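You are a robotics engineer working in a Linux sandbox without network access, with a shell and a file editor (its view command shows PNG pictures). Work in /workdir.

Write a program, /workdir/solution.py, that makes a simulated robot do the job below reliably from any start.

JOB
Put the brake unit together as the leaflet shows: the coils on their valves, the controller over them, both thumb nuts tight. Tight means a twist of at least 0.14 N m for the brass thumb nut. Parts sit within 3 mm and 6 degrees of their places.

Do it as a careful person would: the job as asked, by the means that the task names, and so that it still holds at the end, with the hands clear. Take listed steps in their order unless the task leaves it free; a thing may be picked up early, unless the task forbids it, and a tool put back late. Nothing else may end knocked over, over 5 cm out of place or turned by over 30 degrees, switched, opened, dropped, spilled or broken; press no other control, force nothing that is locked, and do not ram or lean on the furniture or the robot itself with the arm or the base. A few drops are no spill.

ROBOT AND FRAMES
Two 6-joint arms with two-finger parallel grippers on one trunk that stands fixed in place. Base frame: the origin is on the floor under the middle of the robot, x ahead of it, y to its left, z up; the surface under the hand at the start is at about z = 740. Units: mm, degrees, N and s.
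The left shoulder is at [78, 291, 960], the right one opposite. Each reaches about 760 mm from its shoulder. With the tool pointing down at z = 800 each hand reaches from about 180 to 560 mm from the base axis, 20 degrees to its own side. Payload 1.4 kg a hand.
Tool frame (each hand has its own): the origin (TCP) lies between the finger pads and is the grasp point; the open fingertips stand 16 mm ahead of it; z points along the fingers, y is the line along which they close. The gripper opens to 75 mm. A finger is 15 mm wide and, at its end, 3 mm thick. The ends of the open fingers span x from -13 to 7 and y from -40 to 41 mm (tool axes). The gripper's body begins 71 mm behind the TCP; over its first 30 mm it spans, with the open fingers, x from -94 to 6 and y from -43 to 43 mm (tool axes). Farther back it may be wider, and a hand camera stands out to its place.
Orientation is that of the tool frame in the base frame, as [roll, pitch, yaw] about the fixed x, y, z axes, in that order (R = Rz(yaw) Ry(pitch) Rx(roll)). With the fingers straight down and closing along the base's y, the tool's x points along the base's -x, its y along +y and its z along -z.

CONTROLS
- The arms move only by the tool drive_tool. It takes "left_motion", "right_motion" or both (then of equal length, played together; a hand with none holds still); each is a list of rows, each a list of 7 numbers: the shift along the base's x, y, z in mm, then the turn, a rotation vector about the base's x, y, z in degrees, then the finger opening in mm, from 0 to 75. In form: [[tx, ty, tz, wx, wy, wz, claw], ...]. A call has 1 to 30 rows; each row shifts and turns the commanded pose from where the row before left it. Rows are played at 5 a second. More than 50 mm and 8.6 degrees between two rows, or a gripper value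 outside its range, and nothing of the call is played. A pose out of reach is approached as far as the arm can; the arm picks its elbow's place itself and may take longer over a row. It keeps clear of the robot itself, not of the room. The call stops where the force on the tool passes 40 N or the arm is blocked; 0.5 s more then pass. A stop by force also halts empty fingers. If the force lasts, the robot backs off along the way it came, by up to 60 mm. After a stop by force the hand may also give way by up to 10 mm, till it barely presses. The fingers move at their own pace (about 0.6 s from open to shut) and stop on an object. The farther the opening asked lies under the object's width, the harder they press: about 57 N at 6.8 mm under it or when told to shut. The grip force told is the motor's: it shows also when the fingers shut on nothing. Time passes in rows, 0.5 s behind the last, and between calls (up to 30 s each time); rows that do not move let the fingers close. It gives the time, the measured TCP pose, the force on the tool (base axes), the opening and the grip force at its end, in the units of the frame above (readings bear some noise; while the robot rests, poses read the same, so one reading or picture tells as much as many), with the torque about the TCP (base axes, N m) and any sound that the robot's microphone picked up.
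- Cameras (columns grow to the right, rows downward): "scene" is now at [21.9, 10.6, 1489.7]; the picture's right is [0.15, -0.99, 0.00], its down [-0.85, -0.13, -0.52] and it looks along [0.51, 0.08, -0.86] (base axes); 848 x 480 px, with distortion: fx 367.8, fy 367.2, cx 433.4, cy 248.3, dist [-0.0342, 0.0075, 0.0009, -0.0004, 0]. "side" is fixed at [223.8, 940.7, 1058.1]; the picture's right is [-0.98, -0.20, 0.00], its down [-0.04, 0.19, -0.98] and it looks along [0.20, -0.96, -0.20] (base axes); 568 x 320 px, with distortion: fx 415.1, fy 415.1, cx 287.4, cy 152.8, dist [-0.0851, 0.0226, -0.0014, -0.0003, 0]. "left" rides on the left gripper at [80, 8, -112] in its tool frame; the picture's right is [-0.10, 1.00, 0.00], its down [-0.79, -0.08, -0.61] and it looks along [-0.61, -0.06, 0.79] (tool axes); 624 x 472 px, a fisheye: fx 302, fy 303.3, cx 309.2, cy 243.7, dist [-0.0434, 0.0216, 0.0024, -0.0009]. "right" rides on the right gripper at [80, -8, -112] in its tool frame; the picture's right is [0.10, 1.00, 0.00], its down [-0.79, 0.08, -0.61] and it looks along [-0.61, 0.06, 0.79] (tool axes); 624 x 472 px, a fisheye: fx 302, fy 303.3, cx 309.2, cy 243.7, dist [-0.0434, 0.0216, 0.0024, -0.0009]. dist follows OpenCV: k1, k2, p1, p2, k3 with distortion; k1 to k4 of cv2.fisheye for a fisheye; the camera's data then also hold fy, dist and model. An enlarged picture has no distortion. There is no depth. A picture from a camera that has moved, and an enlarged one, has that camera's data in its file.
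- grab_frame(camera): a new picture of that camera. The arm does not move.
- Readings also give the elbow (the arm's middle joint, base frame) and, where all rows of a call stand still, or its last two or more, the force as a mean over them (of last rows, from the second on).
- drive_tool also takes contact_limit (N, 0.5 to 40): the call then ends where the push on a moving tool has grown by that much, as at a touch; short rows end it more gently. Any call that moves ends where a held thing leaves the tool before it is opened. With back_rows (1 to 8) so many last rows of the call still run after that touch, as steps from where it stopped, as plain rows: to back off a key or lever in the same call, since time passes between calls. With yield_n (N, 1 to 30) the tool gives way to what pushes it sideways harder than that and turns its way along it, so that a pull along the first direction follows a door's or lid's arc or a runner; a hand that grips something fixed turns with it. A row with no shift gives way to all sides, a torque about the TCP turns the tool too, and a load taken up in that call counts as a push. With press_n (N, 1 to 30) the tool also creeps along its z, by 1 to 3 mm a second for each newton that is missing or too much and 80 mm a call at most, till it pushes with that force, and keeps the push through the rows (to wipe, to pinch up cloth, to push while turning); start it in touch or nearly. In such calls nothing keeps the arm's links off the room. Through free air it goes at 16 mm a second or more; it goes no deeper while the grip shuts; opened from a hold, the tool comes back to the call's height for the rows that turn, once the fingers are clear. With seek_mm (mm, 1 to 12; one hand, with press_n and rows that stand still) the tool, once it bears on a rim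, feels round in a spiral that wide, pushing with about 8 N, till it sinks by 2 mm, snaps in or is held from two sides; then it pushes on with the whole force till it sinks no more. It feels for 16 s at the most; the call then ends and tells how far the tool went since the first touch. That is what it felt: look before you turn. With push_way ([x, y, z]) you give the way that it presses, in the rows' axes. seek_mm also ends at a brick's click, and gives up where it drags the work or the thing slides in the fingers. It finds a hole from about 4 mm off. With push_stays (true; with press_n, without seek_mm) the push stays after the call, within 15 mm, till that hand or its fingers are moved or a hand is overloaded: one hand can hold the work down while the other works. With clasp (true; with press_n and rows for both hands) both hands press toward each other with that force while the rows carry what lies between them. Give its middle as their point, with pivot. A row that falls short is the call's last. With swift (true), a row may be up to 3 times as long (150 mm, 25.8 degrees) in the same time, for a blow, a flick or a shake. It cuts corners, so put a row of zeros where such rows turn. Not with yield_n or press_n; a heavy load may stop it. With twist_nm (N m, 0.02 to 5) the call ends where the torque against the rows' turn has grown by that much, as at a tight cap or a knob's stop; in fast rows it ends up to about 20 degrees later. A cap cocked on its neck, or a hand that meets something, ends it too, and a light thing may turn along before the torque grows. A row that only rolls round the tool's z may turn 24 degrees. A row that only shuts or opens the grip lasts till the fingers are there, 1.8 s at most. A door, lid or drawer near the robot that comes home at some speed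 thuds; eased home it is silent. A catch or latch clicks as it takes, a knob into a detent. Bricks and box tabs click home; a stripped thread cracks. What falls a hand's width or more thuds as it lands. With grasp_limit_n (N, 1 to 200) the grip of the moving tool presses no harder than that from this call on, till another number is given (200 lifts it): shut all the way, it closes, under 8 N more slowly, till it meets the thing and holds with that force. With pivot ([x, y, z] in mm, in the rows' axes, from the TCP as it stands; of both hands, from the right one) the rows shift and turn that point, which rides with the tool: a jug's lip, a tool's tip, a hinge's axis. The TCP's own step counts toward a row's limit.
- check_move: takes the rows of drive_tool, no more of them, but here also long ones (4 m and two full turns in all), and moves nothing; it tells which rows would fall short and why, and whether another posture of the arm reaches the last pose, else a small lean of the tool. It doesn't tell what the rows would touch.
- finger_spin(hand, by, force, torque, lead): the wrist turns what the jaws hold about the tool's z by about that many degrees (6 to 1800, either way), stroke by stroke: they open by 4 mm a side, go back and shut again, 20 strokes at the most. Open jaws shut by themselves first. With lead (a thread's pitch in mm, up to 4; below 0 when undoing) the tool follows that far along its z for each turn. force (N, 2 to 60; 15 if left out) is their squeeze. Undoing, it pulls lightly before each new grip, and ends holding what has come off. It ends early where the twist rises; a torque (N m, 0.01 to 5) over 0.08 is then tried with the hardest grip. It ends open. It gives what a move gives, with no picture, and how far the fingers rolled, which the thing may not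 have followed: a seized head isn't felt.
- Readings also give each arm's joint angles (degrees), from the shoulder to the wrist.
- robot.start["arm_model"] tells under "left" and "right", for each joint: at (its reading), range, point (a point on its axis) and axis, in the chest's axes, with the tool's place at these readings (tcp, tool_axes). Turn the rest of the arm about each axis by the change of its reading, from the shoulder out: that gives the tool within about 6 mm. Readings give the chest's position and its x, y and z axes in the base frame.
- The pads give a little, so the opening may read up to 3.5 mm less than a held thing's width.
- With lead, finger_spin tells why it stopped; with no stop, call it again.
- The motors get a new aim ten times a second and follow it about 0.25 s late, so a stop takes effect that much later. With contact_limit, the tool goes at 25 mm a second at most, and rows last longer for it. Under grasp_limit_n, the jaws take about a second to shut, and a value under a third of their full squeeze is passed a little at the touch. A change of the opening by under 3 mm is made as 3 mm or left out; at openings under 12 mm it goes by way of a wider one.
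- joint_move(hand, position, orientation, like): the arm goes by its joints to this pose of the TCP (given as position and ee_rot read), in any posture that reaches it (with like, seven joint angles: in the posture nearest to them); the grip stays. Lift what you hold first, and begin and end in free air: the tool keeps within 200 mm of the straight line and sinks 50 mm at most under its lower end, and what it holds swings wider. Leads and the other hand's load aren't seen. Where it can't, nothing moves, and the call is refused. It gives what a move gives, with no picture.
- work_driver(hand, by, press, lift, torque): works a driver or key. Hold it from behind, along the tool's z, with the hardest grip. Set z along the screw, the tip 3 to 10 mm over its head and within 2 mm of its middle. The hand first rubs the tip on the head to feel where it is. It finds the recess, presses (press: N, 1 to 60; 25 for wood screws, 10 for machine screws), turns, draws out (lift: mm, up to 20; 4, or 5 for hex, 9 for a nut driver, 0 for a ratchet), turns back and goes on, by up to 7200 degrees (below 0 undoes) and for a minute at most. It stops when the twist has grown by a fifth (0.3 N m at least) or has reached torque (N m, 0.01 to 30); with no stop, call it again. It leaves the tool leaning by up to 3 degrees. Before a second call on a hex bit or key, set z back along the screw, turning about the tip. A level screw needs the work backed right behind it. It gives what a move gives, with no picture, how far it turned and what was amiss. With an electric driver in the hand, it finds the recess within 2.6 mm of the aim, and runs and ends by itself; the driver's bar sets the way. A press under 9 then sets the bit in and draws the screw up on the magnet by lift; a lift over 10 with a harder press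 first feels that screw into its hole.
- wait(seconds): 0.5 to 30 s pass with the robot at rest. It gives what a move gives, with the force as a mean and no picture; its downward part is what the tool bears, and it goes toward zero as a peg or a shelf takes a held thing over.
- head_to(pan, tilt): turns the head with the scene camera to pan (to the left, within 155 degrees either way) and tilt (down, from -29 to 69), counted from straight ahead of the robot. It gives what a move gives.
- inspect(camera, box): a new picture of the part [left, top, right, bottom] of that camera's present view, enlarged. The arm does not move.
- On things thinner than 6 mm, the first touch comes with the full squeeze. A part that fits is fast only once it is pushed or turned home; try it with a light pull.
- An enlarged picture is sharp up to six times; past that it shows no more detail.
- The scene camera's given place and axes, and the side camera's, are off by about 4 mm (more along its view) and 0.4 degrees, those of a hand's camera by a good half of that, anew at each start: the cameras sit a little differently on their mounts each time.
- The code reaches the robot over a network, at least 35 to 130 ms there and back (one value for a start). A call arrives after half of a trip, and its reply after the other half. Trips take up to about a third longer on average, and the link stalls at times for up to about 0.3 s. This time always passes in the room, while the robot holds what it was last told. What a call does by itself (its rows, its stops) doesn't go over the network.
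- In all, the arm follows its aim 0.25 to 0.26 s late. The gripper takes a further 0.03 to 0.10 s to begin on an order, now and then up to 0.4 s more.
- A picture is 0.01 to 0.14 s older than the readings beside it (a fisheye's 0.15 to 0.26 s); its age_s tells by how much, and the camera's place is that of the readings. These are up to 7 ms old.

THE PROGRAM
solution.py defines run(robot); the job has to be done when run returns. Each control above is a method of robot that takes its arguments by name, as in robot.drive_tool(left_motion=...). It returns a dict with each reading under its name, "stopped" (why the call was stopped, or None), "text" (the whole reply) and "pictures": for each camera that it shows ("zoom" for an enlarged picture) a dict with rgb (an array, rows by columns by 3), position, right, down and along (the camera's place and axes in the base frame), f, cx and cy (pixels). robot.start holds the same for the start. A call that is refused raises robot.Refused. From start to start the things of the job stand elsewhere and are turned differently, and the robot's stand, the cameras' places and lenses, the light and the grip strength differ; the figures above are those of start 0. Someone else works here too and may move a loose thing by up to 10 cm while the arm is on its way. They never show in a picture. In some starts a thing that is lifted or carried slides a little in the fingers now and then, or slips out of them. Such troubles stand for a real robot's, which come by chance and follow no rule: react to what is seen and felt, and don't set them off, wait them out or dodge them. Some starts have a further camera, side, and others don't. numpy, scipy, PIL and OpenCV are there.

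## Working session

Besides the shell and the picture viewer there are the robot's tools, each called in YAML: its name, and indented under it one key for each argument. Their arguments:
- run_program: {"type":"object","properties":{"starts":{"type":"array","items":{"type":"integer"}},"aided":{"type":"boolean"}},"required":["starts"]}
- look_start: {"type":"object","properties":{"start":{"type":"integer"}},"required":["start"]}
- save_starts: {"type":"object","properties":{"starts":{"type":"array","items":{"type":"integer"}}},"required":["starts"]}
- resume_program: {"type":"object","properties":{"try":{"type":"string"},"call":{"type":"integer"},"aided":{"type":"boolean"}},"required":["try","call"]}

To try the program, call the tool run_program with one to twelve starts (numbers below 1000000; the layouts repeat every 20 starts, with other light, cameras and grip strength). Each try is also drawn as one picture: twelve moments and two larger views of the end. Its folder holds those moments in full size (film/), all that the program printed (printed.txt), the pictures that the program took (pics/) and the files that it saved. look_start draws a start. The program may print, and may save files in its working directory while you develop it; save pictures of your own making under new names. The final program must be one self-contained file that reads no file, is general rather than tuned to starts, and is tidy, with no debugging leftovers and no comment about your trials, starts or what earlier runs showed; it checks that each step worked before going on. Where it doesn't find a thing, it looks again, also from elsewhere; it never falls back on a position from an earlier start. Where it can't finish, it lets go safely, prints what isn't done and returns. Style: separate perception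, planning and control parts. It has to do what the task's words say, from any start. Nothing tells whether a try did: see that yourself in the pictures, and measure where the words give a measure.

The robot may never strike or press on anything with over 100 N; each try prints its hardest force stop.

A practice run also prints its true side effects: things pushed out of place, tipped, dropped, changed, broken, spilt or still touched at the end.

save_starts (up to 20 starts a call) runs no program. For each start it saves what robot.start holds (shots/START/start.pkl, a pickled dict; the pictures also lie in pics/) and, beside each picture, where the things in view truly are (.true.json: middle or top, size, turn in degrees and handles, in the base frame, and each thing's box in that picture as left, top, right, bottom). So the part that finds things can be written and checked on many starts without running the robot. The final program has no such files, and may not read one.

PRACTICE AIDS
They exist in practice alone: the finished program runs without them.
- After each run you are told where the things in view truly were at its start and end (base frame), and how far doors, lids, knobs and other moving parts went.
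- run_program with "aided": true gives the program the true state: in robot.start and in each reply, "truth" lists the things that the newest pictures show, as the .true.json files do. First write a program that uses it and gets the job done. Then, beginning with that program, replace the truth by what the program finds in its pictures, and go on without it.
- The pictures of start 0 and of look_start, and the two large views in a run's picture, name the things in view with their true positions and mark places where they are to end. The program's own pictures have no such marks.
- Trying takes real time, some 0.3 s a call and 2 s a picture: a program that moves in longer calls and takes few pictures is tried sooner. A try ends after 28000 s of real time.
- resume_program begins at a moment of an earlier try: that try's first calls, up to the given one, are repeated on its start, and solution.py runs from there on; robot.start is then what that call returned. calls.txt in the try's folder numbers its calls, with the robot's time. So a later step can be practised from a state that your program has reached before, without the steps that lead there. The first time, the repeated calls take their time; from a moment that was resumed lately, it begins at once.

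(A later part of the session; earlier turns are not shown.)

```bash
cd /workdir; cat src/45_survey.py src/50_arm.py
```

```text
# =============================================================================
# Perception: the survey of the table
# =============================================================================

TABLE_GUESS = 740.0
SEARCH_XS, SEARCH_WIDTH = (190, 790), 680
WIDE_TILES = [(xs, ys) for xs in ((210, 500), (470, 740)) for ys in ((-580, 40), (0, 620))]
SMALL_TILES = [((x, x + 260), (y, y + 260)) for x in (240, 480) for y in range(-610, 400, 240)]
PART_COLOURS = ['yellow', 'blue', 'ring', 'copper', 'brass', 'brass side']


def area_points(xs, ys, level):
    return np.array([(x, y, z) for x in xs for y in ys for z in (level, level + 30)], float)


def spots(view, colours, level, size, least):
    """Where patches of these colours, `size` mm wide, show over a level: (strength, point) pairs."""
    evidence = np.max([view.evidence[colour] for colour in colours], axis=0).clip(-1, 3)
    width = size * view.scale(view.on_level(view.centre, level))
    strength = cv2.GaussianBlur(evidence, (0, 0), width / 3)
    peaks = strength >= cv2.dilate(strength, np.ones((int(2 * width) | 1,) * 2))
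    rows, columns = np.nonzero(peaks & (strength > least) & (view.blocked == 0))
    found = zip(strength[rows, columns], view.on_level(np.column_stack([columns, rows]), level))
    return sorted(found, key=lambda spot: -spot[0])


def across_sight(eye, a, b):
    """How far apart two points seem from the eye, in mm at the first one."""
    return float(np.linalg.norm(np.cross(a - eye, unit(b - eye))))


def attitudes(kind):
    """The ways in which a loose part may stand, lean or lie, in groups, the likeliest first."""
    if kind == 'controller':
        return [[turn(Z, yaw) @ turn(way, tilt) for yaw in range(0, 360, 10) for way in ways]
                for tilt, ways in ((0, [X]), (18, [X, -X, Y, -Y]), (38, [X, -X, Y, -Y]))]
    return [[turn(Z, yaw) @ turn(Y, tilt) for tilt, step in ((0, 360), (180, 360), (25, 60), (55, 45), (90, 20))
             for yaw in range(0, 360, step)]]


def lowered(part, eye, ground, level):
    """The part's pose slid along the line of sight to the lowest place where it is free and in view."""
    sight, skin = unit(place_of(part.pose) - eye), part_skin(part.kind)[:, :3]
    for height in np.arange(level, level + 130, 1.0):
        pose = shifted(part.pose, sight * (height - carried(part.pose, skin)[:, 2].min()) / sight[2])
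        points = carried(pose, skin)
        reach, rays = np.linalg.norm(points - eye, axis=1), unit(points - eye)
        if all(body.clearance(points, 1).min() > -1.2 for body in ground):
            if np.mean(np.min([body.hit(eye, rays)[0] for body in ground], axis=0) < reach - 3) < 0.75:
                break
    return pose


def best_part(view, kinds, rotations, point, reach, ground, level):
    """The part that fits best near the point in one of these attitudes, or None if none fits well."""
    found = []
    for kind in kinds:
        place = place_of(lowered(Part(kind, frame(point)), view.eye, ground, level))
        ranked = colour_search(view, SHAPES[kind], [frame(place, rotation) for rotation in rotations], reach, ground)
        found += [(score, kind, pose) for score, pose in ranked[:5]]
    top = max(score for score, _, _ in found)
    best = (0.0, None)
    for _, kind, pose in (entry for entry in found if entry[0] > max(0.6 * top, 30)):
        for span in (4, 2.5) if kind == 'controller' else (2, 1.2):
            fit = fit_edges(view, SHAPES[kind], pose, span, ground, rise=8 if kind == 'controller' else 2)
            pose = fit.pose
        if fit.support > 0.58 and fit.colour > 0.8:
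            best = max(best, (fit.support + fit.score / top, Part(kind, pose)), key=lambda entry: entry[0])
    return best[1]


def recognise(view, kinds, point, reach, ground, level):
    """The part of one of these kinds that shows near the point, or None."""
    for rotations in attitudes(kinds[0]):
        part = best_part(view, kinds, rotations, point, reach, ground, level)
        if part:
            return Part(part.kind, lowered(part, view.eye, ground, level))
    return None


class Clutter:
    """Whatever else stands on the table, taken to rise steeply from its outline."""
    CELL, SLOPE, HIGHEST, CORNER = 4.0, 1.9, 150.0, np.array([260.0, -720])

    def __init__(self, view, level, kit):
        cells = np.moveaxis(np.mgrid[:160, :360], 0, -1) * self.CELL + self.CORNER
        pixels = view.pixels(np.dstack([cells, np.full(cells.shape[:2], level)]))
        strange = np.uint8((cv2.blur(view.evidence['table'], (3, 3)) < -2) & (view.outlines(kit) == 0))
        foreign = sampled(strange, pixels) * view.shows(pixels)
        foreign = cv2.morphologyEx(foreign, cv2.MORPH_OPEN, cv2.getStructuringElement(cv2.MORPH_ELLIPSE, (11, 11)))
        self.depth = (cv2.distanceTransform(foreign, cv2.DIST_L2, 5)
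                      - cv2.distanceTransform(1 - foreign, cv2.DIST_L2, 5)) * self.CELL
        self.level = level
        self.bounds = np.array([self.CORNER[0], -2000, level]), np.array([2000, 2000, level + self.HIGHEST])

    def inside(self, points):
        """How far within the outline the points lie; below zero outside it."""
        cells = np.int32((points[..., :2] - self.CORNER) / self.CELL).clip(0, np.array(self.depth.shape) - 1)
        return self.depth[cells[..., 0], cells[..., 1]]

    def clearance(self, points, horizon):
        over = points[:, 2] - self.level
        flank = (over - self.SLOPE * self.inside(points)) / np.hypot(1, self.SLOPE)
        return np.minimum(np.maximum(flank, over - self.HIGHEST), horizon)


@dataclass
class Scene:
    block: np.ndarray
    filled: list  # the seats that hold their parts
    loose: list
    clutter: Clutter = None

    @property
    def level(self):
        return self.block[2, 3] - BLOCK_HEIGHT - BOARD_THICKNESS

    @property
    def fitted(self):
        return [seat.on(self.block) for seat in self.filled]

    @property
    def ground(self):
        """What a loose part can rest on."""
        return [Body(BOARD[:1], self.block), Body(BLOCK[:3], self.block)] + [
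            part.body for part in self.fitted + [part for part in self.loose if part.kind == 'controller']]

    def landmark(self, *without):
        return Body(landmark_solids([seat for seat in self.filled if seat not in without]), self.block)

    def lacking(self, *kinds):
        """How many parts of these kinds are neither fitted nor found."""
        return sum(part.kind in kinds for part in SEATS) - sum(part.kind in kinds for part in self.filled + self.loose)

    def obstacles(self, *without):
        table = Body([Box((-500, 1500), (-1500, 1500), (-100, 0))], frame(self.level * Z))
        parts = [part for part in self.loose if part not in without]
        parts += [seat.on(self.block) for seat in self.filled if seat not in without]
        return [PLATFORM, table, self.clutter, Body(BOARD, self.block), Body(BLOCK, self.block)] + [
            part.body for part in parts]


class Search:
    """Adds the loose parts that a camera at `eye` sees to the scene. `look` takes a view of given points."""

    def __init__(self, scene, eye, look, known=()):
        self.scene, self.eye, self.look, self.known = scene, eye, look, known

    def examine(self, kinds, point, size):
        """Adds the part that shows at the point, as it was known before if it hasn't moved."""
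        scene = self.scene
        present = scene.loose + scene.fitted
        if not (SEARCH_XS[0] < point[0] < SEARCH_XS[1] and abs(point[1]) < SEARCH_WIDTH) or any(
                across_sight(self.eye, point, place_of(part.pose)) < size for part in present if part.kind in kinds):
            return
        view = self.look(around(point, 2.2 * size))
        for part in self.known:
            if part.kind in kinds and across_sight(self.eye, point, place_of(part.pose)) < size:
                fit = fit_edges(view, SHAPES[part.kind], part.pose, 2, scene.ground, rise=0.5)
                if fit.support > 0.5 and distance(fit.pose, part.pose) < 2:
                    scene.loose.append(part)
                    return
        part = recognise(view, kinds, point, 0.7 * size, scene.ground, scene.level)
        if part and scene.lacking(part.kind) and not any(
                other.kind == part.kind and distance(other.pose, part.pose) < 15 for other in present):
            scene.loose.append(part)

    def for_controller(self, view):
        for _, point in spots(view, ['black'], self.scene.level + CONTROLLER_HEIGHT, 60, 0.0):
            if self.scene.lacking('controller'):
                self.examine(['controller'], point, 55)

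    def for_round_parts(self, tiles):
        scene, seeds = self.scene, []
        for tile in tiles if scene.lacking(*ROUND_PARTS) else []:
            seeds += spots(self.look(area_points(*tile, scene.level)), PART_COLOURS, scene.level + 11, 14, 0.3)
        seeds.sort(key=lambda seed: (scene.clutter.inside(seed[1]) > -10, -seed[0]))
        for _, point in seeds[:45]:
            if scene.lacking(*ROUND_PARTS) and scene.clutter.inside(point) < 20:
                self.examine(ROUND_PARTS, point, 15)


class Scout:
    """Surveys the table with the head's camera, while the arms are parked."""

    def __init__(self, robot):
        self.robot, self.pan, self.camera = robot, None, None
        self.scene = Scene(None, [], [])

    def find_block(self, filled):
        """The block is told by its red plugs; on the leaflet's drawings its edges don't fit."""
        solids, block = landmark_solids(filled), self.scene.block
        if block is not None:
            fit = fit_edges(self.camera.view(around(place_of(block), 110)), solids, block, 2, rise=0.5)
            if fit.support > 0.45 and distance(fit.pose, block) < 2:
                return block
        level = TABLE_GUESS + BLOCK_HEIGHT + BOARD_THICKNESS
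        view = self.camera.view(area_points((300, 700), (-450, 450), level))
        for _, plugs in spots(view, ['red'], level - 17, 30, -0.9):
            guess = frame(plugs + [49, 0, 17])
            close = self.camera.view(around(place_of(guess), 110))
            fit = locate(close, solids, [spun(guess, yaw) for yaw in (0, -12, 12)], 20)
            if fit.support > 0.55 and angle_between(axis_of(fit.pose), Z) < 8:
                upright = frame(place_of(fit.pose), turn(Z, heading(fit.pose[:3, 0])))
                return fit_edges(close, solids, upright, 1.5, sway=0.01, rise=2).pose
        if block is None:
            raise Trouble('the valve block is not to be seen')
        return block  # something lies over it

    def filled_seats(self, block, settled):
        """The seats in which parts are seen, and those whose parts were seen there and can't come off."""
        view = self.camera.view(around(carried(block, [0, 0, 10]), 95))

        def holds(seat, rises=(0,), play=2.8):
            for pose in (raised(seat.on(block).pose, rise) for rise in rises):
                fit = fit_edges(view, SHAPES[seat.kind], pose, 2, sway=3, rise=0.5)
                if fit.support > 0.35 and fit.colour > 0.3 and distance(fit.pose, pose) < play:
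                    return True
            return False
        filled = [seat for seat in COIL_SEATS if seat in settled or holds(seat)]
        if filled == COIL_SEATS and (CONTROLLER_SEAT in settled or holds(CONTROLLER_SEAT)):
            filled += [CONTROLLER_SEAT] + [seat for seat in NUT_SEATS if seat in settled or holds(seat, (0, 3, 6, 9), 4)]
        return filled

    def survey(self, pan, tight):
        if pan != self.pan:
            self.robot.head_to(pan=pan, tilt=58)
            self.pan, self.camera = pan, Camera(self.robot, 'scene', table_patch((-300, 300)))
        settled = [seat for seat in self.scene.filled if seat not in NUT_SEATS] + tight
        block = self.find_block(settled)
        scene = Scene(block, self.filled_seats(block, settled), [])
        search = Search(scene, place_of(self.camera.pose), self.camera.view, self.scene.loose)
        wide = self.camera.view(area_points((260, 900), (-720, 720), scene.level))
        search.for_controller(wide)
        kit = [Body(BOARD, block), Body(BLOCK, block)] + [part.body for part in scene.loose + scene.fitted]
        scene.clutter = Clutter(wide, scene.level, kit)
        search.for_round_parts(WIDE_TILES)
        self.scene = scene
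        return scene


# =============================================================================
# Planning: reach, clearance and routes
# =============================================================================

SHOULDERS = {'left': np.array([60.0, 300, 960]), 'right': np.array([60.0, -300, 960])}
SHOULDER_OFFSET, UPPER_ARM, FOREARM, ELBOW_OFFSET, WRIST = 20.0, 264.0, 252.24, 13.76, 74.0
WRIST_IN_TOOL, CAMERA_IN_TOOL = np.array([-44, 0, -166.3]), np.array([80.0, 0, -112])
DOWN = np.diag([-1.0, 1, -1])
PARKED = {'left': frame((250, 460, 980), DOWN), 'right': frame((250, -400, 980), DOWN)}
LOOKOUTS = {'left': frame((490, 290, 900), turn(Z, -90) @ DOWN), 'right': frame((490, -290, 900), turn(Z, 90) @ DOWN)}
PLATFORM = Body([Box((-300, 165), (-420, 420), (700, 870))], np.eye(4))
TRAVEL_CLEARANCE = 28.0


def posture_of(side, pose):
    """The arm's swing, its wrist's radius and height, and the hand's pitch, sway and roll."""
    wrist = carried(pose, WRIST_IN_TOOL) - SHOULDERS[side]
    swing = heading(wrist)
    hand = turn(Z, -swing) @ pose[:3, :3] @ DOWN
    pitch, roll = np.arctan2(hand[0, 2], hand[2, 2]), np.arctan2(hand[1, 0], hand[1, 1])
    sway = -np.arcsin(np.clip(hand[1, 2], -1, 1))
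    return np.array([swing, np.hypot(*wrist[:2]) - SHOULDER_OFFSET + WRIST * np.sin(pitch),
                     wrist[2] + WRIST * np.cos(pitch), *np.degrees([pitch, sway, roll])])


def pose_of(side, posture):
    swing, radius, height, pitch, sway, roll = posture
    rotation = turn(Z, swing) @ turn(Y, pitch) @ turn(X, sway) @ turn(Z, roll) @ DOWN
    wrist = np.array([radius + SHOULDER_OFFSET, 0, height]) - turn(Y, pitch) @ Z * WRIST
    return frame(SHOULDERS[side] + turn(Z, swing) @ wrist - rotation @ WRIST_IN_TOOL, rotation)


def slack(side, pose):
    """How far the arm is from its nearest limit, in mm, with 2 mm to a degree."""
    _, radius, height, pitch, sway, roll = posture_of(side, pose)
    span = max(np.hypot(radius, height), 20.0)
    if span >= UPPER_ARM + FOREARM:
        return UPPER_ARM + FOREARM - span
    bend = np.degrees(np.arccos((span ** 2 - UPPER_ARM ** 2 - FOREARM ** 2) / (2 * UPPER_ARM * FOREARM)))
    rise = np.arccos((span ** 2 + UPPER_ARM ** 2 - FOREARM ** 2) / (2 * UPPER_ARM * span))
    shoulder, elbow = 90 - np.degrees(np.arctan2(height, radius) + rise), bend + ELBOW_OFFSET
    wrist = pitch - shoulder - elbow + 180
    margins = (shoulder + 60, 160 - elbow, 88 - abs(wrist), 88 - abs(sway), 118 - abs(roll))
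    return min(UPPER_ARM + FOREARM - span, radius - 100, 2 * min(margins))


def padded(solids, step, padding):
    """Points on the solids, each with the room that it is to be given."""
    points = np.vstack([(solid if isinstance(solid, Hull) else solid.hull()).skin(step) for solid in solids])
    return np.column_stack([points, np.full(len(points), padding)])


@lru_cache
def hand_skin(opening):
    fingers = finger_solids(opening)
    camera = Hull([(x, y, z) for x, z in ((103, -125), (89, -107), (85, -139), (71, -121)) for y in (-21, 21)]
                  + [(0, y, z) for y in (-12, 12) for z in (-130, -90)])
    return np.vstack([padded(fingers[0::3], 3.5, 0), padded(fingers[1::3], 8, 2),
                      padded(fingers[2::3] + [Box((-95, 6), (-46, 46), (-105, -71)), camera], 16, 6),
                      padded([Round(45, (-220, -105), at=frame((-44, 0, 0)))], 28, 12)])


@lru_cache
def part_skin(kind):
    return padded([s for s in SHAPES[kind] if np.ptp(s.corners[:, 2]) > 1], 7 if kind == 'controller' else 4, 0)


def skin_of(opening, kind=None, held=None):
    """The hand and the part that it holds, as padded points in the tool frame."""
    skin = hand_skin(round(opening))
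    if kind:
        part = part_skin(kind)
        skin = np.vstack([skin, np.column_stack([carried(held, part[:, :3]), part[:, 3]])])
    return skin


def room(pose, skin, obstacles, horizon=TRAVEL_CLEARANCE):
    """The least gap between the skin, at this pose, and the obstacles."""
    points = carried(pose, skin[:, :3])
    low, high, least = points.min(axis=0) - horizon - 12, points.max(axis=0) + horizon + 12, horizon
    for body in obstacles:
        if (body.bounds[0] < high).all() and (body.bounds[1] > low).all():
            least = min(least, (body.clearance(points, horizon + 12) - skin[:, 3]).min())
    return least


def backed_off(side, pose, rise):
    """The pose lifted, and drawn toward the shoulder if that is needed to keep it in reach."""
    inward = unit((SHOULDERS[side] - place_of(pose)) * [1, 1, 0])
    options = [shifted(pose, rise * Z + back * inward) for back in np.linspace(0, rise, 6)]
    return max(options, key=lambda option: min(slack(side, option), 12))


def stand_off(side, pose, skin, obstacles, least=40):
    """The nearest pose above this one at which the arm's errors can do no harm."""
    for rise in range(least, 150, 12):
        above = backed_off(side, pose, rise)
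        if room(above, skin, obstacles) >= TRAVEL_CLEARANCE:
            break
    return above


def sweep(side, start, goal):
    """Poses from start to goal along which the arm's joints move evenly."""
    a, b = posture_of(side, start), posture_of(side, goal)
    count = 1 + int(max(np.abs(b - a) @ [0, 0, 0, 1, 1, 1] / 14, abs(b[5] - a[5]) / 7,
                        abs(b[0] - a[0]) / 4, distance(start, goal) / 35))
    return [pose_of(side, a + (b - a) * (i + 1) / count) for i in range(count)]


def route(side, start, goal, skin, obstacles):
    """The lowest way from start to goal that is well clear of the obstacles, or else the clearest."""
    middle = frame(SHOULDERS[side] * [1, 0.75, 1] + [290, 0, 0], DOWN)
    detours = [[]] + [[backed_off(side, start, rise), backed_off(side, goal, rise)] for rise in (35, 70, 110)]
    detours += [[backed_off(side, start, rise), middle, backed_off(side, goal, rise)] for rise in (50, 120)]
    wanted = min(room(start, skin, obstacles), room(goal, skin, obstacles)) - 3
    best = (-np.inf, None)
    for stops in ([start] + detour + [goal] for detour in detours):
        poses = [pose for a, b in zip(stops, stops[1:]) for pose in sweep(side, a, b)]
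        if min(slack(side, pose) for pose in poses) >= min(2, slack(side, start)):
            least = min(room(pose, skin, obstacles) for pose in poses)
            best = max(best, (least, poses), key=lambda option: option[0])
            if least >= wanted:
                break
    return best[1]
```

```bash
cd /workdir; cat src/60_moves.py src/70_hand.py
```

```text
# =============================================================================
# Planning: grips, transfers and screwing strokes
# =============================================================================

PAD = np.array([-1.0, 0, 11.5])  # the point of the pads that is to lie on a round part's axis
FINGER_PLAYS = {9.0: 0.0, 5.0: 6.0}  # the room left beside each open finger, and what it costs
SEATING_TILTS = (-24, 48)
RELAY_COST = 10.0


@dataclass(eq=False)
class Grip:
    """A way to hold a part: the hand, its lean from the part's axis, and the tool's pose in the part's frame."""
    kind: str
    side: str
    tilt: float
    tool: np.ndarray
    width: float
    cost: float = 0.0
    play: float = 0.0

    @property
    def opening(self):
        return self.width + 2 * self.play

    @property
    def release(self):
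        """The opening that lets go of the part on its seat."""
        return self.width + 8 if self.kind in COILS else self.opening


@lru_cache
def grips(kind):
    """The ways to hold a part, the best first.

    The fingers close across a round part's axis, or else on its ends. The controller is taken by its connector.
    """
    found = []
    for side, tilt in product(SHOULDERS, range(-24, 61, 6) if kind == 'controller' else range(-174, 180, 6)):
        rotation, lean = turn(Y, -tilt) @ DOWN, np.radians(tilt)
        if kind == 'controller':
            tool = frame((2.5 + 6 * abs(np.sin(lean))) * Z - rotation @ [-1, 0, FINGER_TIP], rotation)
            found += [Grip(kind, side, tilt, frame(rotation=turn(Z, yaw)) @ tool, 24) for yaw in (90, -90)]
            found += [Grip(kind, side, tilt, frame(-2 * Y, turn(Z, yaw)) @ tool, 48, cost=3) for yaw in (0, 180)]
        else:
            height, width = (3, 25) if kind == 'nut' else (2, 22)
            found.append(Grip(kind, side, tilt, frame(height * np.cos(lean) * Z - rotation @ PAD, rotation), width))
    for side, spin, flip in product(SHOULDERS, (60, 90, 120), (-90, 90)) if kind in ROUND_PARTS else []:
        rotation = turn(Z, spin) @ turn(X, flip) @ DOWN
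        length = NUT_HEIGHT if kind == 'nut' else COIL_HEIGHT
        found.append(Grip(kind, side, 90, frame(-rotation @ PAD, rotation), length, cost=4))
    return sorted((replace(grip, play=play, cost=grip.cost + cost) for grip in found
                   for play, cost in FINGER_PLAYS.items()), key=lambda grip: grip.cost)


def levelled(pose):
    """A round part's pose, spun so that its y axis is level."""
    axis = axis_of(pose)
    y = unit(np.cross(Z, axis)) if abs(axis[2]) < 0.9999 else Y
    return frame(place_of(pose), np.column_stack([np.cross(y, axis), y, axis]))


def look_alikes(kind, pose, step=15):
    """The poses that leave the part as it is."""
    if kind == 'controller':
        return [pose]
    level = levelled(pose)
    return [spun(level, angle) for angle in range(0, 360, step)]


def cheapest(options, further_cost):
    """Of (cost, option) pairs, the cheapest once the further cost, never below zero, is added."""
    best = (np.inf, None)
    for cost, option in sorted(options, key=lambda pair: pair[0]):
        if cost >= best[0]:
            break
        best = min(best, (cost + further_cost(option), option), key=lambda pair: pair[0])
    return best


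def reach_cost(side, pose, rise):
    """How awkward the arm is at this pose and just over it."""
    if axis_of(pose)[2] > -0.45:
        return np.inf
    spare = min(slack(side, pose), slack(side, raised(pose, rise)))
    if spare < 4:
        return np.inf
    *_, sway, roll = posture_of(side, pose)
    return (max(0.0, 40 - spare) / 16) ** 2 + (roll / 100) ** 2 + (sway / 45) ** 2


def room_cost(pose, skin, obstacles, rises=(0, 12, 30)):
    """How tight it is for the hand to come down to this pose."""
    least = np.inf
    for rise in rises:
        least = min(least, room(raised(pose, rise), skin, obstacles, 10) - min(rise / 6, 2))
        if least < -1:
            return np.inf
    return (max(0.0, 6 - least) / 3) ** 2


def sight_cost(pose, target, obstacles):
    """Whether something stands between the hand's camera and its target."""
    line, _ = line_points(carried(raised(pose, 8), CAMERA_IN_TOOL), target + 6 * Z, 8)
    return 4.0 * any(body.clearance(line, 5).min() < 3 for body in obstacles)


@dataclass
class Transfer:
    """A part is taken in the pose `start` and set down in the pose `goal`, on a seat or on the table."""
    cost: float = np.inf
    part: Part = None
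    grip: Grip = None
    start: np.ndarray = None
    goal: np.ndarray = None
    seat: Part = None


@dataclass
class Stroke:
    """A nut is turned clockwise by `angle`, from the pose `start` on."""
    cost: float = np.inf
    grip: Grip = None
    start: np.ndarray = None
    angle: float = 0.0
    seat: Part = None


def best_of(plans, default=None):
    return min(plans, key=lambda plan: plan.cost, default=default)


class Planner:
    """Chooses the next move in a scene. Tool poses near those that went wrong before cost more."""

    def __init__(self, scene, mishaps):
        self.scene, self.mishaps = scene, mishaps
        self.seatings, self.sequels = {}, {}

    def pose_cost(self, side, tool, rise=20):
        cost = reach_cost(side, tool, rise)
        for other, pose in self.mishaps if cost < np.inf else []:
            if side == other and np.linalg.norm((place_of(tool) - place_of(pose))[:2]) < 45:
                cost += 3 * (np.linalg.norm(swing_between(tool, pose)) < 22)
        return cost

    def taking(self, part, grip, pose):
        """The best look-alike of the part's pose to take it in, with its cost."""
        skin, obstacles = skin_of(grip.opening), self.scene.obstacles(part)
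        options = [(grip.cost + self.pose_cost(grip.side, alike @ grip.tool), alike)
                   for alike in look_alikes(part.kind, pose)]

        def further_cost(alike):
            cost = room_cost(alike @ grip.tool, skin, obstacles)
            return cost if cost == np.inf else cost + sight_cost(alike @ grip.tool, place_of(pose), obstacles)
        return cheapest(options, further_cost)

    def seating(self, part, grip, seat):
        """The best look-alike of the seat's pose to bring the part to, with its cost."""
        if part.kind == 'nut':
            stroke = self.stroke(grip, seat, part)
            return stroke.cost - 3, stroke.start
        lowest = 0 if part.kind == 'controller' else 12
        skin, obstacles = skin_of(grip.release), self.scene.obstacles(part)
        options = [(self.pose_cost(grip.side, alike @ grip.tool, ENTRY[part.kind] + 10), alike)
                   for alike in look_alikes(part.kind, seat.on(self.scene.block).pose)]
        cost, goal = cheapest(options, lambda alike: room_cost(raised(alike @ grip.tool, lowest), skin, obstacles))
        return cost + ((grip.tilt - 15) / 30) ** 2, goal

    def stroke(self, grip, seat, *without):
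        """The best stroke on this seat's nut."""
        skin, obstacles = skin_of(grip.opening), self.scene.obstacles(seat, *without)
        poses = look_alikes('nut', seat.on(self.scene.block).pose, 10)[::-1]
        costs = np.array([self.pose_cost(grip.side, pose @ grip.tool) for pose in poses])
        for i in np.nonzero(costs < np.inf)[0]:
            costs[i] += room_cost(poses[i] @ grip.tool, skin, obstacles, (0,)) / 2
        return best_of(Stroke(np.roll(costs, -i)[:steps + 1].max() + 36 / steps + (grip.tilt / 40) ** 2,
                              grip, pose, 10 * steps, seat)
                       for i, pose in enumerate(poses) for steps in (4, 6, 8, 10, 12))

    def screwing(self, seat):
        return best_of(self.stroke(grip, seat) for grip in grips('nut') if -12 <= grip.tilt <= 42 and not grip.cost)

    def straight(self, part, seat, pose):
        """The best transfer of the part from this pose to the seat."""
        best = Transfer()
        for grip in grips(part.kind):
            if SEATING_TILTS[0] <= grip.tilt <= SEATING_TILTS[1] and grip.cost < best.cost:
                cost, start = self.taking(part, grip, pose)
                if cost < best.cost:
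                    if (grip, seat) not in self.seatings:
                        self.seatings[grip, seat] = self.seating(part, grip, seat)
                    more, goal = self.seatings[grip, seat]
                    best = best_of([best, Transfer(cost + more, part, grip, start, goal, seat)])
        return best

    def free_spots(self, part, side):
        """A few bare places of the table, before this arm, with room for the part and the fingers."""
        obstacles = [body for body in self.scene.obstacles(part) if body.bounds[1][2] > self.scene.level + 1]
        points = np.array([(x, y, self.scene.level) for x in (285, 315, 345) for y in range(-280, 281, 35)])
        gaps = np.min([body.clearance(points + 3 * Z, 100) for body in obstacles], axis=0)
        points = points[gaps > min(75 if part.kind == 'controller' else 45, gaps.max() - 5)]
        return sorted(points, key=lambda point: abs(point[1] - SHOULDERS[side][1] / 4) + abs(point[0] - 330))[:8]

    def setting_down(self, part, grip):
        """The best pose on the table from which the part will come to rest, with its cost.

        A round part that is set down leaning rights itself. If it can't be stood up, it is laid down.
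        """
        if part.kind == 'controller':
            tilts = [(0.0, 0)]
        else:
            tilts = [((lean / 12) ** 2, lean) for lean in range(-24, 25, 6)]
            tilts += [(RELAY_COST + (lean / 8) ** 2, lean + lying) for lying in (-90, 90) for lean in range(-18, 19, 9)]
        skin, obstacles = skin_of(grip.opening), self.scene.obstacles(part)
        spots, options = self.free_spots(part, grip.side), []
        for (cost, tilt), yaw in product(tilts, range(0, 360, 30)):
            rotation = turn(Z, yaw) @ turn(Y, tilt)
            if (rotation @ axis_of(grip.tool))[2] < -0.5:
                foot = -(part_skin(part.kind)[:, :3] @ rotation[2]).min() * Z
                poses = [frame(spot + foot, rotation) for spot in spots]
                options += [(cost + self.pose_cost(grip.side, pose @ grip.tool), pose) for pose in poses]

        def further_cost(pose):
            cost = room_cost(pose @ grip.tool, skin, obstacles)
            if part.kind == 'controller' and cost < np.inf:
                cost += room_cost(raised(pose, 8), part_skin(part.kind), obstacles, (0,))
                if pose.tobytes() not in self.sequels:
                    self.sequels[pose.tobytes()] = min(self.straight(part, CONTROLLER_SEAT, pose).cost, 20)
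                cost += self.sequels[pose.tobytes()]
            return cost
        return cheapest(options, further_cost)

    def relay(self, part):
        """The best transfer of the part to a place on the table from which it is easier to fit."""
        best = Transfer()
        takings = [(*self.taking(part, grip, part.pose), grip) for grip in grips(part.kind)]
        for cost, start, grip in sorted(takings, key=lambda taking: taking[0]):
            if cost + RELAY_COST < best.cost:
                more, goal = self.setting_down(part, grip)
                best = best_of([best, Transfer(cost + more + RELAY_COST, part, grip, start, goal)])
        return best

    def toward(self, seat):
        """The best transfer that brings a part to the seat or nearer to it."""
        parts = [part for part in self.scene.loose if part.kind == seat.kind]
        best = best_of((self.straight(part, seat, part.pose) for part in parts), Transfer())
        return best if best.cost < RELAY_COST else best_of([best] + [self.relay(part) for part in parts])

    def next_transfer(self, seat):
        """Like `toward`, but a loose part that is in the way is first put aside."""
        best = self.toward(seat)
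        wanted = [part for part in self.scene.loose if part.kind == seat.kind]
        for other in self.scene.loose if best.cost == np.inf else []:
            if other not in wanted and any(distance(other.pose, part.pose) < 250 for part in wanted):
                cleared = replace(self.scene, loose=[part for part in self.scene.loose if part is not other])
                if Planner(cleared, self.mishaps).toward(seat).cost < np.inf:
                    best = best_of([best, self.relay(other)])
        return best

    def next_move(self, seat):
        return self.screwing(seat) if seat in self.scene.filled else self.next_transfer(seat)


# =============================================================================
# Control: the hands
# =============================================================================

FULL_GRIP, LIGHT_GRIP, FULL_OPENING = 200, 22, 75.0


class Hand:
    """An arm with its gripper and camera. All of its poses are in the terms of its own readings."""

    def __init__(self, robot, side):
        self.robot, self.side = robot, side
        self.note(robot.start)
        self.command, self.opening = self.pose, min(self.gap, FULL_OPENING)
        self.grip = None  # how a part is held now, if one is
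        self.camera, self.mount, self.mount_error = None, None, np.zeros(3)

    def note(self, reply):
        position, angles, self.gap, self.force, self.moment = (
            reply[f'{self.side}_{name}'] for name in ('position', 'ee_rot', 'finger_gap', 'contact_force', 'moment'))
        self.pose = frame(position, Rotation.from_euler('xyz', angles, degrees=True).as_matrix())

    @property
    def skin(self):
        return skin_of(self.gap, self.grip.kind, inverse(self.grip.tool)) if self.grip else skin_of(self.gap)

    @property
    def load(self):
        """The part in the hand."""
        return Part(self.grip.kind, self.pose @ inverse(self.grip.tool))

    @property
    def lag(self):
        """How far the tool is from its command."""
        return place_of(self.pose) - place_of(self.command)

    def move(self, poses, opening=None, pace=40.0, rest=2, **limits):
        """Commands the poses in turn, `pace` mm a row. Tells whether the move ran to its end."""
        if opening is not None:
            self.opening = float(np.clip(opening, 0, FULL_OPENING))
        steps = [self.command]
        for goal in poses:
            start = steps[-1]
            count = 1 + int(max(distance(start, goal) / pace, np.linalg.norm(swing_between(start, goal)) / 8.2))
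            steps += [blend(start, goal, (i + 1) / count) for i in range(count)]
        steps += [steps[-1]] * rest
        for first in range(0, len(steps) - 1, 30):
            chunk = steps[first:first + 31]
            rows = [[*map(float, place_of(b) - place_of(a)), *map(float, swing_between(a, b)), self.opening]
                    for a, b in zip(chunk, chunk[1:])]
            reply = self.robot.drive_tool(**{f'{self.side}_motion': rows}, **limits)
            self.note(reply)
            ended = bool(reply['stopped']) or 'short' in reply['text']
            self.command = self.pose if ended else chunk[-1]
            if self.grip and self.gap < self.grip.width - 8:
                kind, self.grip = self.grip.kind, None
                raise Trouble(f'the {NAMES[kind]} slipped out of the fingers')
            if ended:
                return False
        return True

    def travel(self, goal, obstacles, opening=None):
        for _ in range(3):
            skin = self.skin if opening is None else skin_of(opening)
            poses = route(self.side, self.command, goal, skin, obstacles)
            if poses and self.move(poses, opening):
                return
            self.move([backed_off(self.side, self.pose, 30)], pace=15)
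        raise Trouble(f'the {self.side} arm could not get through')

    def correct(self, goal, share=1.0, **options):
        """Moves the command by what the tool lacks of the goal."""
        place = place_of(self.command) + share * (place_of(goal) - place_of(self.pose))
        rotation = turn(swing_between(self.pose, goal), share) @ self.command[:3, :3]
        return self.move([frame(place, rotation)], **options)

    def reach(self, goal, tolerance, pace=10):
        """Brings the tool itself, which trails its command, to the goal."""
        if slack(self.side, goal) < -4:
            raise Trouble(f'the {self.side} arm does not reach that far')
        self.correct(goal, pace=pace)
        for _ in range(3):
            if distance(self.pose, goal) > tolerance:
                self.correct(goal, 0.7, pace=pace, rest=1)

    def withdraw(self, obstacles):
        self.move([raised(self.command, 22)], pace=10, rest=0)
        self.move([stand_off(self.side, self.command, self.skin, obstacles, 12)], pace=20, rest=1)

    def close(self, force, width):
        self.move([], 0, grasp_limit_n=force)
        if abs(self.gap - width) > 4.5:
            self.move([], rest=3)
        if abs(self.gap - width) > 4.5:
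            raise Trouble('the fingers did not close on the part')

    def release(self, opening):
        self.grip = None
        self.move([], opening, rest=3)

    def start_camera(self):
        self.camera = Camera(self.robot, self.side, table_patch((200, 420) if self.side == 'left' else (-420, -200)))
        self.mount = inverse(self.pose) @ self.camera.pose
        views, gaps = [], []
        for opening in (60, 24):
            self.move([], opening, rest=5)
            views.append(self.view(carried(self.pose, list(product((-16, 16), (-42, 42), (-15, 28))))))
            gaps.append(self.gap)
        self.mount_error = mount_error(self.pose, views, gaps)

    def view(self, points, blockers=(), correction=np.eye(4)):
        """A view of the points; `correction` takes the hand's own terms to those of the points."""
        self.camera.pose = correction @ self.pose @ self.mount
        return self.camera.view(points, [Body(finger_solids(self.gap), correction @ self.pose), *blockers],
                                correction @ frame(self.pose[:3, :3] @ self.mount_error))

    def find(self, body, reach, others=(), least=0.58):
        """The body as the camera sees it, within `reach` mm of where it is expected."""
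        points, _ = open_edges(place_of(self.pose @ self.mount), body, 4, others)
        view = self.view(around(points if len(points) else place_of(body.pose), reach + 7), others)
        fit = locate(view, body.solids, [body.pose], reach, others)
        if fit.support < 0.7:
            guesses = neighbours(view.eye, body.pose, 0, lean=15 if size_of(body.solids) < 100 else 0)
            fit = max(fit, locate(view, body.solids, guesses, reach + 10, others), key=lambda fit: fit.support)
        if fit.support < least:
            raise Trouble(f'the {self.side} hand does not see what it came for')
        return Body(body.solids, fit.pose)

    def check_load(self):
        """Looks how the part sits in the fingers now."""
        tool = inverse(self.find(self.load.body, 5).pose) @ self.pose
        self.grip = replace(self.grip, tool=tool)
```

```bash
cd /workdir; cat src/80_skills.py src/90_job.py
```

```text
# =============================================================================
# Control: taking, setting down, fitting and screwing
# =============================================================================

# How far over its place a part is let go; the coils and the controller slide down the rest.
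RELEASE_HEIGHT = {'yellow': 11.0, 'blue': 11.0, 'controller': 1.0}
MOUTHS = {'yellow': [(0, 0, -COIL_HEIGHT / 2)], 'blue': [(0, 0, -COIL_HEIGHT / 2)], 'nut': [(0, 0, -NUT_HEIGHT / 2)],
          'controller': [(x, y, -CONTROLLER_HEIGHT) for x, y in STUDS]}
FIRST_SEARCH = 36  # how far from its expected place a hand's camera may find the block
TIGHT_TWIST, LEAST_TWIST = 0.28, 0.19  # read from the motors, so well over the 0.14 N m asked for
NEARLY_DOWN = 1.4


def look_around(hand, scene):
    """Searches with the hand's camera, from the side, for what the head's camera does not see."""
    hand.travel(LOOKOUTS[hand.side], scene.obstacles(), FULL_OPENING)
    correction = scene.block @ inverse(hand.find(scene.landmark(), 2 * FIRST_SEARCH).pose)
    camera = correction @ hand.pose @ hand.mount
    search = Search(scene, place_of(camera), partial(hand.view, correction=correction))
    tiles = [tile for tile in SMALL_TILES if angle_between(
        area_points(*tile, scene.level).mean(axis=0) - place_of(camera), axis_of(camera)) < 45]
    search.for_controller(search.look(around(place_of(scene.block), 300)))
    search.for_round_parts(tiles)


def take(hand, plan, scene):
    grip, obstacles = plan.grip, scene.obstacles()
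    hand.travel(stand_off(hand.side, plan.start @ grip.tool, skin_of(grip.opening), obstacles), obstacles, grip.opening)
    seen = hand.find(Part(grip.kind, plan.start).body, 28)
    if np.linalg.norm(swing_between(seen.pose, plan.start)) > 18:
        raise Trouble(f'the {NAMES[grip.kind]} has been moved')
    if hand.pose[2, 3] > (seen.pose @ grip.tool)[2, 3] + 45:
        hand.correct(backed_off(hand.side, seen.pose @ grip.tool, 34), pace=20, rest=1)
    for rise, tolerance in ((17, 3), (0, 1.5)):
        hand.reach(raised(seen.pose @ grip.tool, rise), tolerance)
        seen = hand.find(seen, 6)
    if distance(hand.pose, seen.pose @ grip.tool) > 10:
        raise Trouble(f'the {NAMES[grip.kind]} has been moved')
    if distance(hand.pose, seen.pose @ grip.tool) > 2:
        hand.reach(seen.pose @ grip.tool, 1.5)
    hand.close(FULL_GRIP if grip.kind == 'controller' else LIGHT_GRIP, grip.width)
    hand.grip = grip
    hand.withdraw(scene.obstacles(plan.part))
    hand.check_load()


def set_down(hand, goal, obstacles):
    """Lowers the part until the tool stops following its command, and lets go."""
    kind, tool = hand.grip.kind, goal @ hand.grip.tool
    hand.travel(stand_off(hand.side, tool, hand.skin, obstacles), obstacles)
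    hand.check_load()
    hand.correct(raised(goal @ hand.grip.tool, 26), pace=10)
    lags = []
    while len(lags) < 16 and (len(lags) < 3 or lags[-1] < min(lags[-4:]) + 4):
        hand.move([raised(hand.command, -4)], rest=1)
        lags.append(hand.lag[2])
    hand.move([raised(hand.command, lags[-1] - min(lags[-4:]) - 1)])
    hand.release(hand.grip.opening)
    hand.withdraw(obstacles + [Part(kind, goal).body])


class Fitting:
    """Brings the part in the hand to a seat, guided by the sight of both."""

    def __init__(self, hand, goal, scene):
        self.hand, self.kind, self.landmark = hand, hand.grip.kind, scene.landmark()
        self.seat = inverse(scene.block) @ goal

    def tool_at(self, height):
        return self.landmark.pose @ raised(self.seat, height) @ self.hand.grip.tool

    def look(self, reach=5):
        self.hand.check_load()
        self.landmark = self.hand.find(self.landmark, reach, [self.hand.load.body])

    def offset(self):
        """How far the part's holes are beside their pins, and its height over the seat."""
        mouths = MOUTHS[self.kind]
        shifts = carried(inverse(self.landmark.pose @ self.seat) @ self.hand.load.pose, mouths) - mouths
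        return np.hypot(*shifts.T[:2]).max(), shifts[:, 2].mean()

    def arrive(self, obstacles):
        hand = self.hand
        hand.travel(stand_off(hand.side, self.tool_at(ENTRY[self.kind]), hand.skin, obstacles, 30), obstacles)
        self.look(FIRST_SEARCH)
        hand.correct(self.tool_at(ENTRY[self.kind] + 16), pace=12)
        self.look()

    def align(self):
        height = ENTRY[self.kind] + 4
        for allowed in (1.2, 1.2, 1.6, 2.0, 2.5):
            self.hand.reach(self.tool_at(height), 1.0, pace=6)
            self.look()
            beside, over = self.offset()
            if beside < allowed and over < height + 4:
                return
        raise Trouble(f'the {NAMES[self.kind]} could not be lined up with its place')

    def lower(self, height, **limits):
        """Goes straight down toward this height over the seat."""
        way = axis_of(self.landmark.pose) * (height - self.offset()[1])
        self.hand.move([shifted(self.hand.command, way)], pace=3, **limits)

    def slide_on(self):
        """Puts a coil or the controller over its pins and as far down as it is to be carried."""
        entry = ENTRY[self.kind]
        for _ in range(3):
            self.align()
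            self.lower(entry - 11)
            self.hand.check_load()
            if self.offset()[1] < entry - 5:
                break
        else:
            raise Trouble(f'the {NAMES[self.kind]} does not go on')
        for _ in range(4):
            if self.offset()[1] > RELEASE_HEIGHT[self.kind] + 2.5:
                self.lower(max(RELEASE_HEIGHT[self.kind], self.offset()[1] - 16), contact_limit=12)


def fit_part(hand, seat, goal, scene, obstacles):
    fitting = Fitting(hand, goal, scene)
    fitting.arrive(obstacles)
    fitting.slide_on()
    hand.release(hand.grip.release)
    hand.withdraw(obstacles + [seat.on(scene.block).body])


def steady_peak(twists):
    """The highest twist that two readings in a row bear out; a single one is too noisy."""
    return float(np.convolve(twists, [0.5, 0.5]).max())


class Screwing:
    """Turns a nut in strokes about its stud.

    The arm's errors differ between the two ends of a stroke, so the controller is looked at from both.
    """

    def __init__(self, hand, stroke, scene):
        self.hand, self.grip, self.angle = hand, stroke.grip, stroke.angle
        self.ends = [scene.landmark(stroke.seat)] * 2
        self.seat = inverse(scene.block) @ stroke.start
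        self.height, self.lags = ENTRY['nut'] / 2, [np.zeros(3)] * 2

    def nut_at(self, share, rise=0.0):
        lid = blend(self.ends[0].pose, self.ends[1].pose, share)
        return lid @ raised(spun(self.seat, -share * self.angle), self.height + rise)

    def swing(self, first, last, rise=0.0, **options):
        """Moves along the stroke from one share of it to another, allowing for the arm's sag."""
        shares = np.linspace(first, last, 2 + int(abs(last - first) * self.angle / 8))[1:]
        sag = np.mean(self.lags, axis=0)
        return self.hand.move([shifted(self.nut_at(share, rise) @ self.grip.tool, -sag) for share in shares], **options)

    def look(self, end, reach=5):
        """Sees the controller from this end of the stroke, and how high the nut is, if that is on its stud."""
        hand = self.hand
        nut = hand.load.body if hand.grip else Part('nut', self.nut_at(end)).body
        self.ends[end], self.lags[end] = hand.find(self.ends[end], reach, [nut]), hand.lag
        if not hand.grip:
            seen = hand.find(Part('nut', self.nut_at(end)).body, 5)
            *beside, self.height = place_of(inverse(self.ends[end].pose @ self.seat) @ seen.pose)
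            if np.hypot(*beside) > 4:
                raise Trouble('the nut is not on its stud')

    def arrive(self, obstacles, rise):
        """Comes to the start of the stroke, `rise` mm too high, by way of its end."""
        hand = self.hand
        skin, opening = (hand.skin, None) if hand.grip else (skin_of(self.grip.opening), self.grip.opening)
        hand.travel(stand_off(hand.side, self.nut_at(1, 5) @ self.grip.tool, skin, obstacles), obstacles, opening)
        self.look(1, FIRST_SEARCH)
        self.ends[0] = self.ends[1]
        hand.correct(self.nut_at(1, rise) @ self.grip.tool, pace=12)
        self.look(1)
        self.ends[0], self.lags[0] = self.ends[1], self.lags[1]
        self.swing(1, 0, rise)
        self.look(0, 14)

    def twist(self):
        """The torque with which the nut holds against a clockwise turn, the arm's friction included."""
        nut = self.nut_at(0.5)
        lever = (place_of(self.hand.pose) - place_of(nut)) / 1000
        return float((self.hand.moment + np.cross(lever, self.hand.force)) @ axis_of(nut))

    def feel(self, friction=None):
        """A stroke in small steps that ends when the nut is tight. Returns the twist at each step."""
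        shares, twists = np.linspace(0, 1, 1 + int(self.angle / 5)), []
        for i, (first, last) in enumerate(zip(shares, shares[1:])):
            ran = self.swing(first, last)
            twists.append(self.twist() - (friction[i] if friction else 0))
            if friction and (steady_peak(twists) >= TIGHT_TWIST or twists[-1] > 1.6 * TIGHT_TWIST or not ran):
                break
        return twists

    def stroke(self, friction=None):
        """Grips, turns, lets go and comes back. Returns the highest twist felt."""
        hand = self.hand
        if distance(hand.pose, self.nut_at(0) @ self.grip.tool) > 2.5:
            hand.reach(self.nut_at(0) @ self.grip.tool, 1.5)
        hand.close(FULL_GRIP if friction else LIGHT_GRIP, self.grip.width)
        if friction:
            twists = self.feel(friction)
            share, twist = len(twists) / len(friction), steady_peak(twists)
        else:
            self.swing(0, 1, rest=1)
            share, twist = 1.0, 0.0
        hand.release(self.grip.opening)
        if share == 1:
            self.look(1)
        if twist < TIGHT_TWIST:
            self.swing(share, 0, rest=1)
        return twist

    def run_down(self):
        heights = []
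        while self.height > NEARLY_DOWN:
            if len(heights) < 3:
                self.look(0)
            self.stroke()
            heights.append(self.height)
            turns = int(540 / self.angle) + 1
            if len(heights) > turns and heights[-1] > heights[-1 - turns] - 0.6:
                break

    def tighten(self):
        friction = list(np.convolve(np.pad(self.feel(), 2, 'reflect'), np.full(5, 0.2), 'valid'))
        self.swing(1, 0, rest=1)
        twists = [0.0]
        while twists[-1] < TIGHT_TWIST and min(twists[-2:]) < LEAST_TWIST:
            if len(twists) * self.angle > 1100:
                raise Trouble('the nut does not get tight')
            twists.append(self.stroke(friction))
        if self.height > NEARLY_DOWN + 1:
            raise Trouble('the nut is stuck above the controller')


def start_nut(hand, stroke, scene, obstacles):
    """Sets the nut on its stud and turns it until the thread has taken."""
    screwing = Screwing(hand, stroke, scene)
    screwing.arrive(obstacles, 20)
    fitting = Fitting(hand, stroke.start, scene)
    fitting.landmark = screwing.ends[0]
    fitting.align()
    screwing.ends[0], screwing.grip, screwing.height = fitting.landmark, hand.grip, ENTRY['nut'] - 4
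    fitting.lower(screwing.height)
    screwing.swing(0, 1)
    hand.release(stroke.grip.opening)
    hand.withdraw(obstacles + [stroke.seat.on(scene.block).body])


def screw_nut(hand, stroke, scene):
    screwing = Screwing(hand, stroke, scene)
    screwing.arrive(scene.obstacles(), 16)
    hand.reach(screwing.nut_at(0) @ stroke.grip.tool, 1.5)
    screwing.run_down()
    screwing.tighten()
    hand.withdraw(scene.obstacles())


# =============================================================================
# The job
# =============================================================================

MOST_STEPS = 45
HEAD_PANS = (0, 18, -18)


class Job:
    """Looks at the table, does the next step of the leaflet, and looks again, until nothing is left."""

    def __init__(self, robot):
        self.failures = (Trouble, robot.Refused)
        self.hands = {side: Hand(robot, side) for side in SHOULDERS}
        self.scout = Scout(robot)
        self.tight, self.mishaps = [], []

    @property
    def left_to_do(self):
        done = [seat for seat in self.scout.scene.filled if seat not in NUT_SEATS] + self.tight
        return [seat for seat in SEATS if seat not in done]

    def carry_out(self):
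        for hand in self.hands.values():
            hand.travel(PARKED[hand.side], [PLATFORM])
            hand.start_camera()
        for _ in range(MOST_STEPS):
            for scene in self.scenes():
                if not self.left_to_do:
                    return
                planner = Planner(scene, self.mishaps)
                plan = planner.next_move(self.left_to_do[0])
                if plan.cost < np.inf:
                    self.step(plan, planner)
                    break
            else:
                raise Trouble(f'no way was found to fit the {NAMES[self.left_to_do[0].kind]}')
        raise Trouble('too many steps went wrong')

    def scenes(self):
        """The table as the head's camera shows it, and then, for as long as is asked, as it shows from elsewhere."""
        for pan in HEAD_PANS:
            try:
                scene = self.scout.survey(pan, self.tight)
            except self.failures as trouble:
                print(f'Looking again: {trouble}.')
                continue
            yield scene
            for hand in self.hands.values():
                if scene.lacking(*SHAPES):
                    try:
                        look_around(hand, scene)
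                    except self.failures as trouble:
                        print(f'Looking again: {trouble}.')
                    hand.travel(PARKED[hand.side], scene.obstacles())
                    yield scene

    def step(self, plan, planner):
        hand, scene = self.hands[plan.grip.side], planner.scene
        try:
            if isinstance(plan, Stroke):
                screw_nut(hand, plan, scene)
                self.tight.append(plan.seat)
            else:
                self.transfer(hand, plan, planner)
        except self.failures as trouble:
            print(f'Trying again: {trouble}.')
            self.mishaps.append((hand.side, hand.pose))
            self.let_go(hand, plan, planner)
        added = [plan.seat.on(scene.block).body] if plan.seat else [Part(plan.part.kind, plan.goal).body]
        hand.travel(PARKED[hand.side], scene.obstacles() + added)

    @staticmethod
    def transfer(hand, plan, planner):
        scene, part, seat = planner.scene, plan.part, plan.seat
        take(hand, plan, scene)
        obstacles = scene.obstacles(part)
        if seat is None:
            return set_down(hand, plan.goal, obstacles)
        cost, goal = planner.seating(part, hand.grip, seat)
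        if cost == np.inf:
            raise Trouble(f'the {NAMES[part.kind]} sits badly in the fingers')
        if part.kind == 'nut':
            return start_nut(hand, planner.stroke(hand.grip, seat, part), scene, obstacles)
        return fit_part(hand, seat, goal, scene, obstacles)

    def let_go(self, hand, plan, planner):
        """Sets down what the hand holds, if anything, and draws the hand clear."""
        if hand.grip:
            obstacles = planner.scene.obstacles(plan.part)
            try:
                hand.withdraw(obstacles)
                _, goal = planner.setting_down(plan.part, hand.grip)
                return set_down(hand, plan.start if goal is None else goal, obstacles)
            except self.failures as trouble:
                print(f'While setting down: {trouble}.')
        hand.release(plan.grip.opening)
        return hand.withdraw(planner.scene.obstacles())


def run(robot):
    job = Job(robot)
    try:
        job.carry_out()
    except job.failures as trouble:
        print(f'Giving up: {trouble}.')
    if job.left_to_do:
        print('Not done: ' + ', '.join(NAMES[seat.kind] for seat in job.left_to_do) + '.')
    else:
        print('The brake unit is assembled, and both nuts are tight.')
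```

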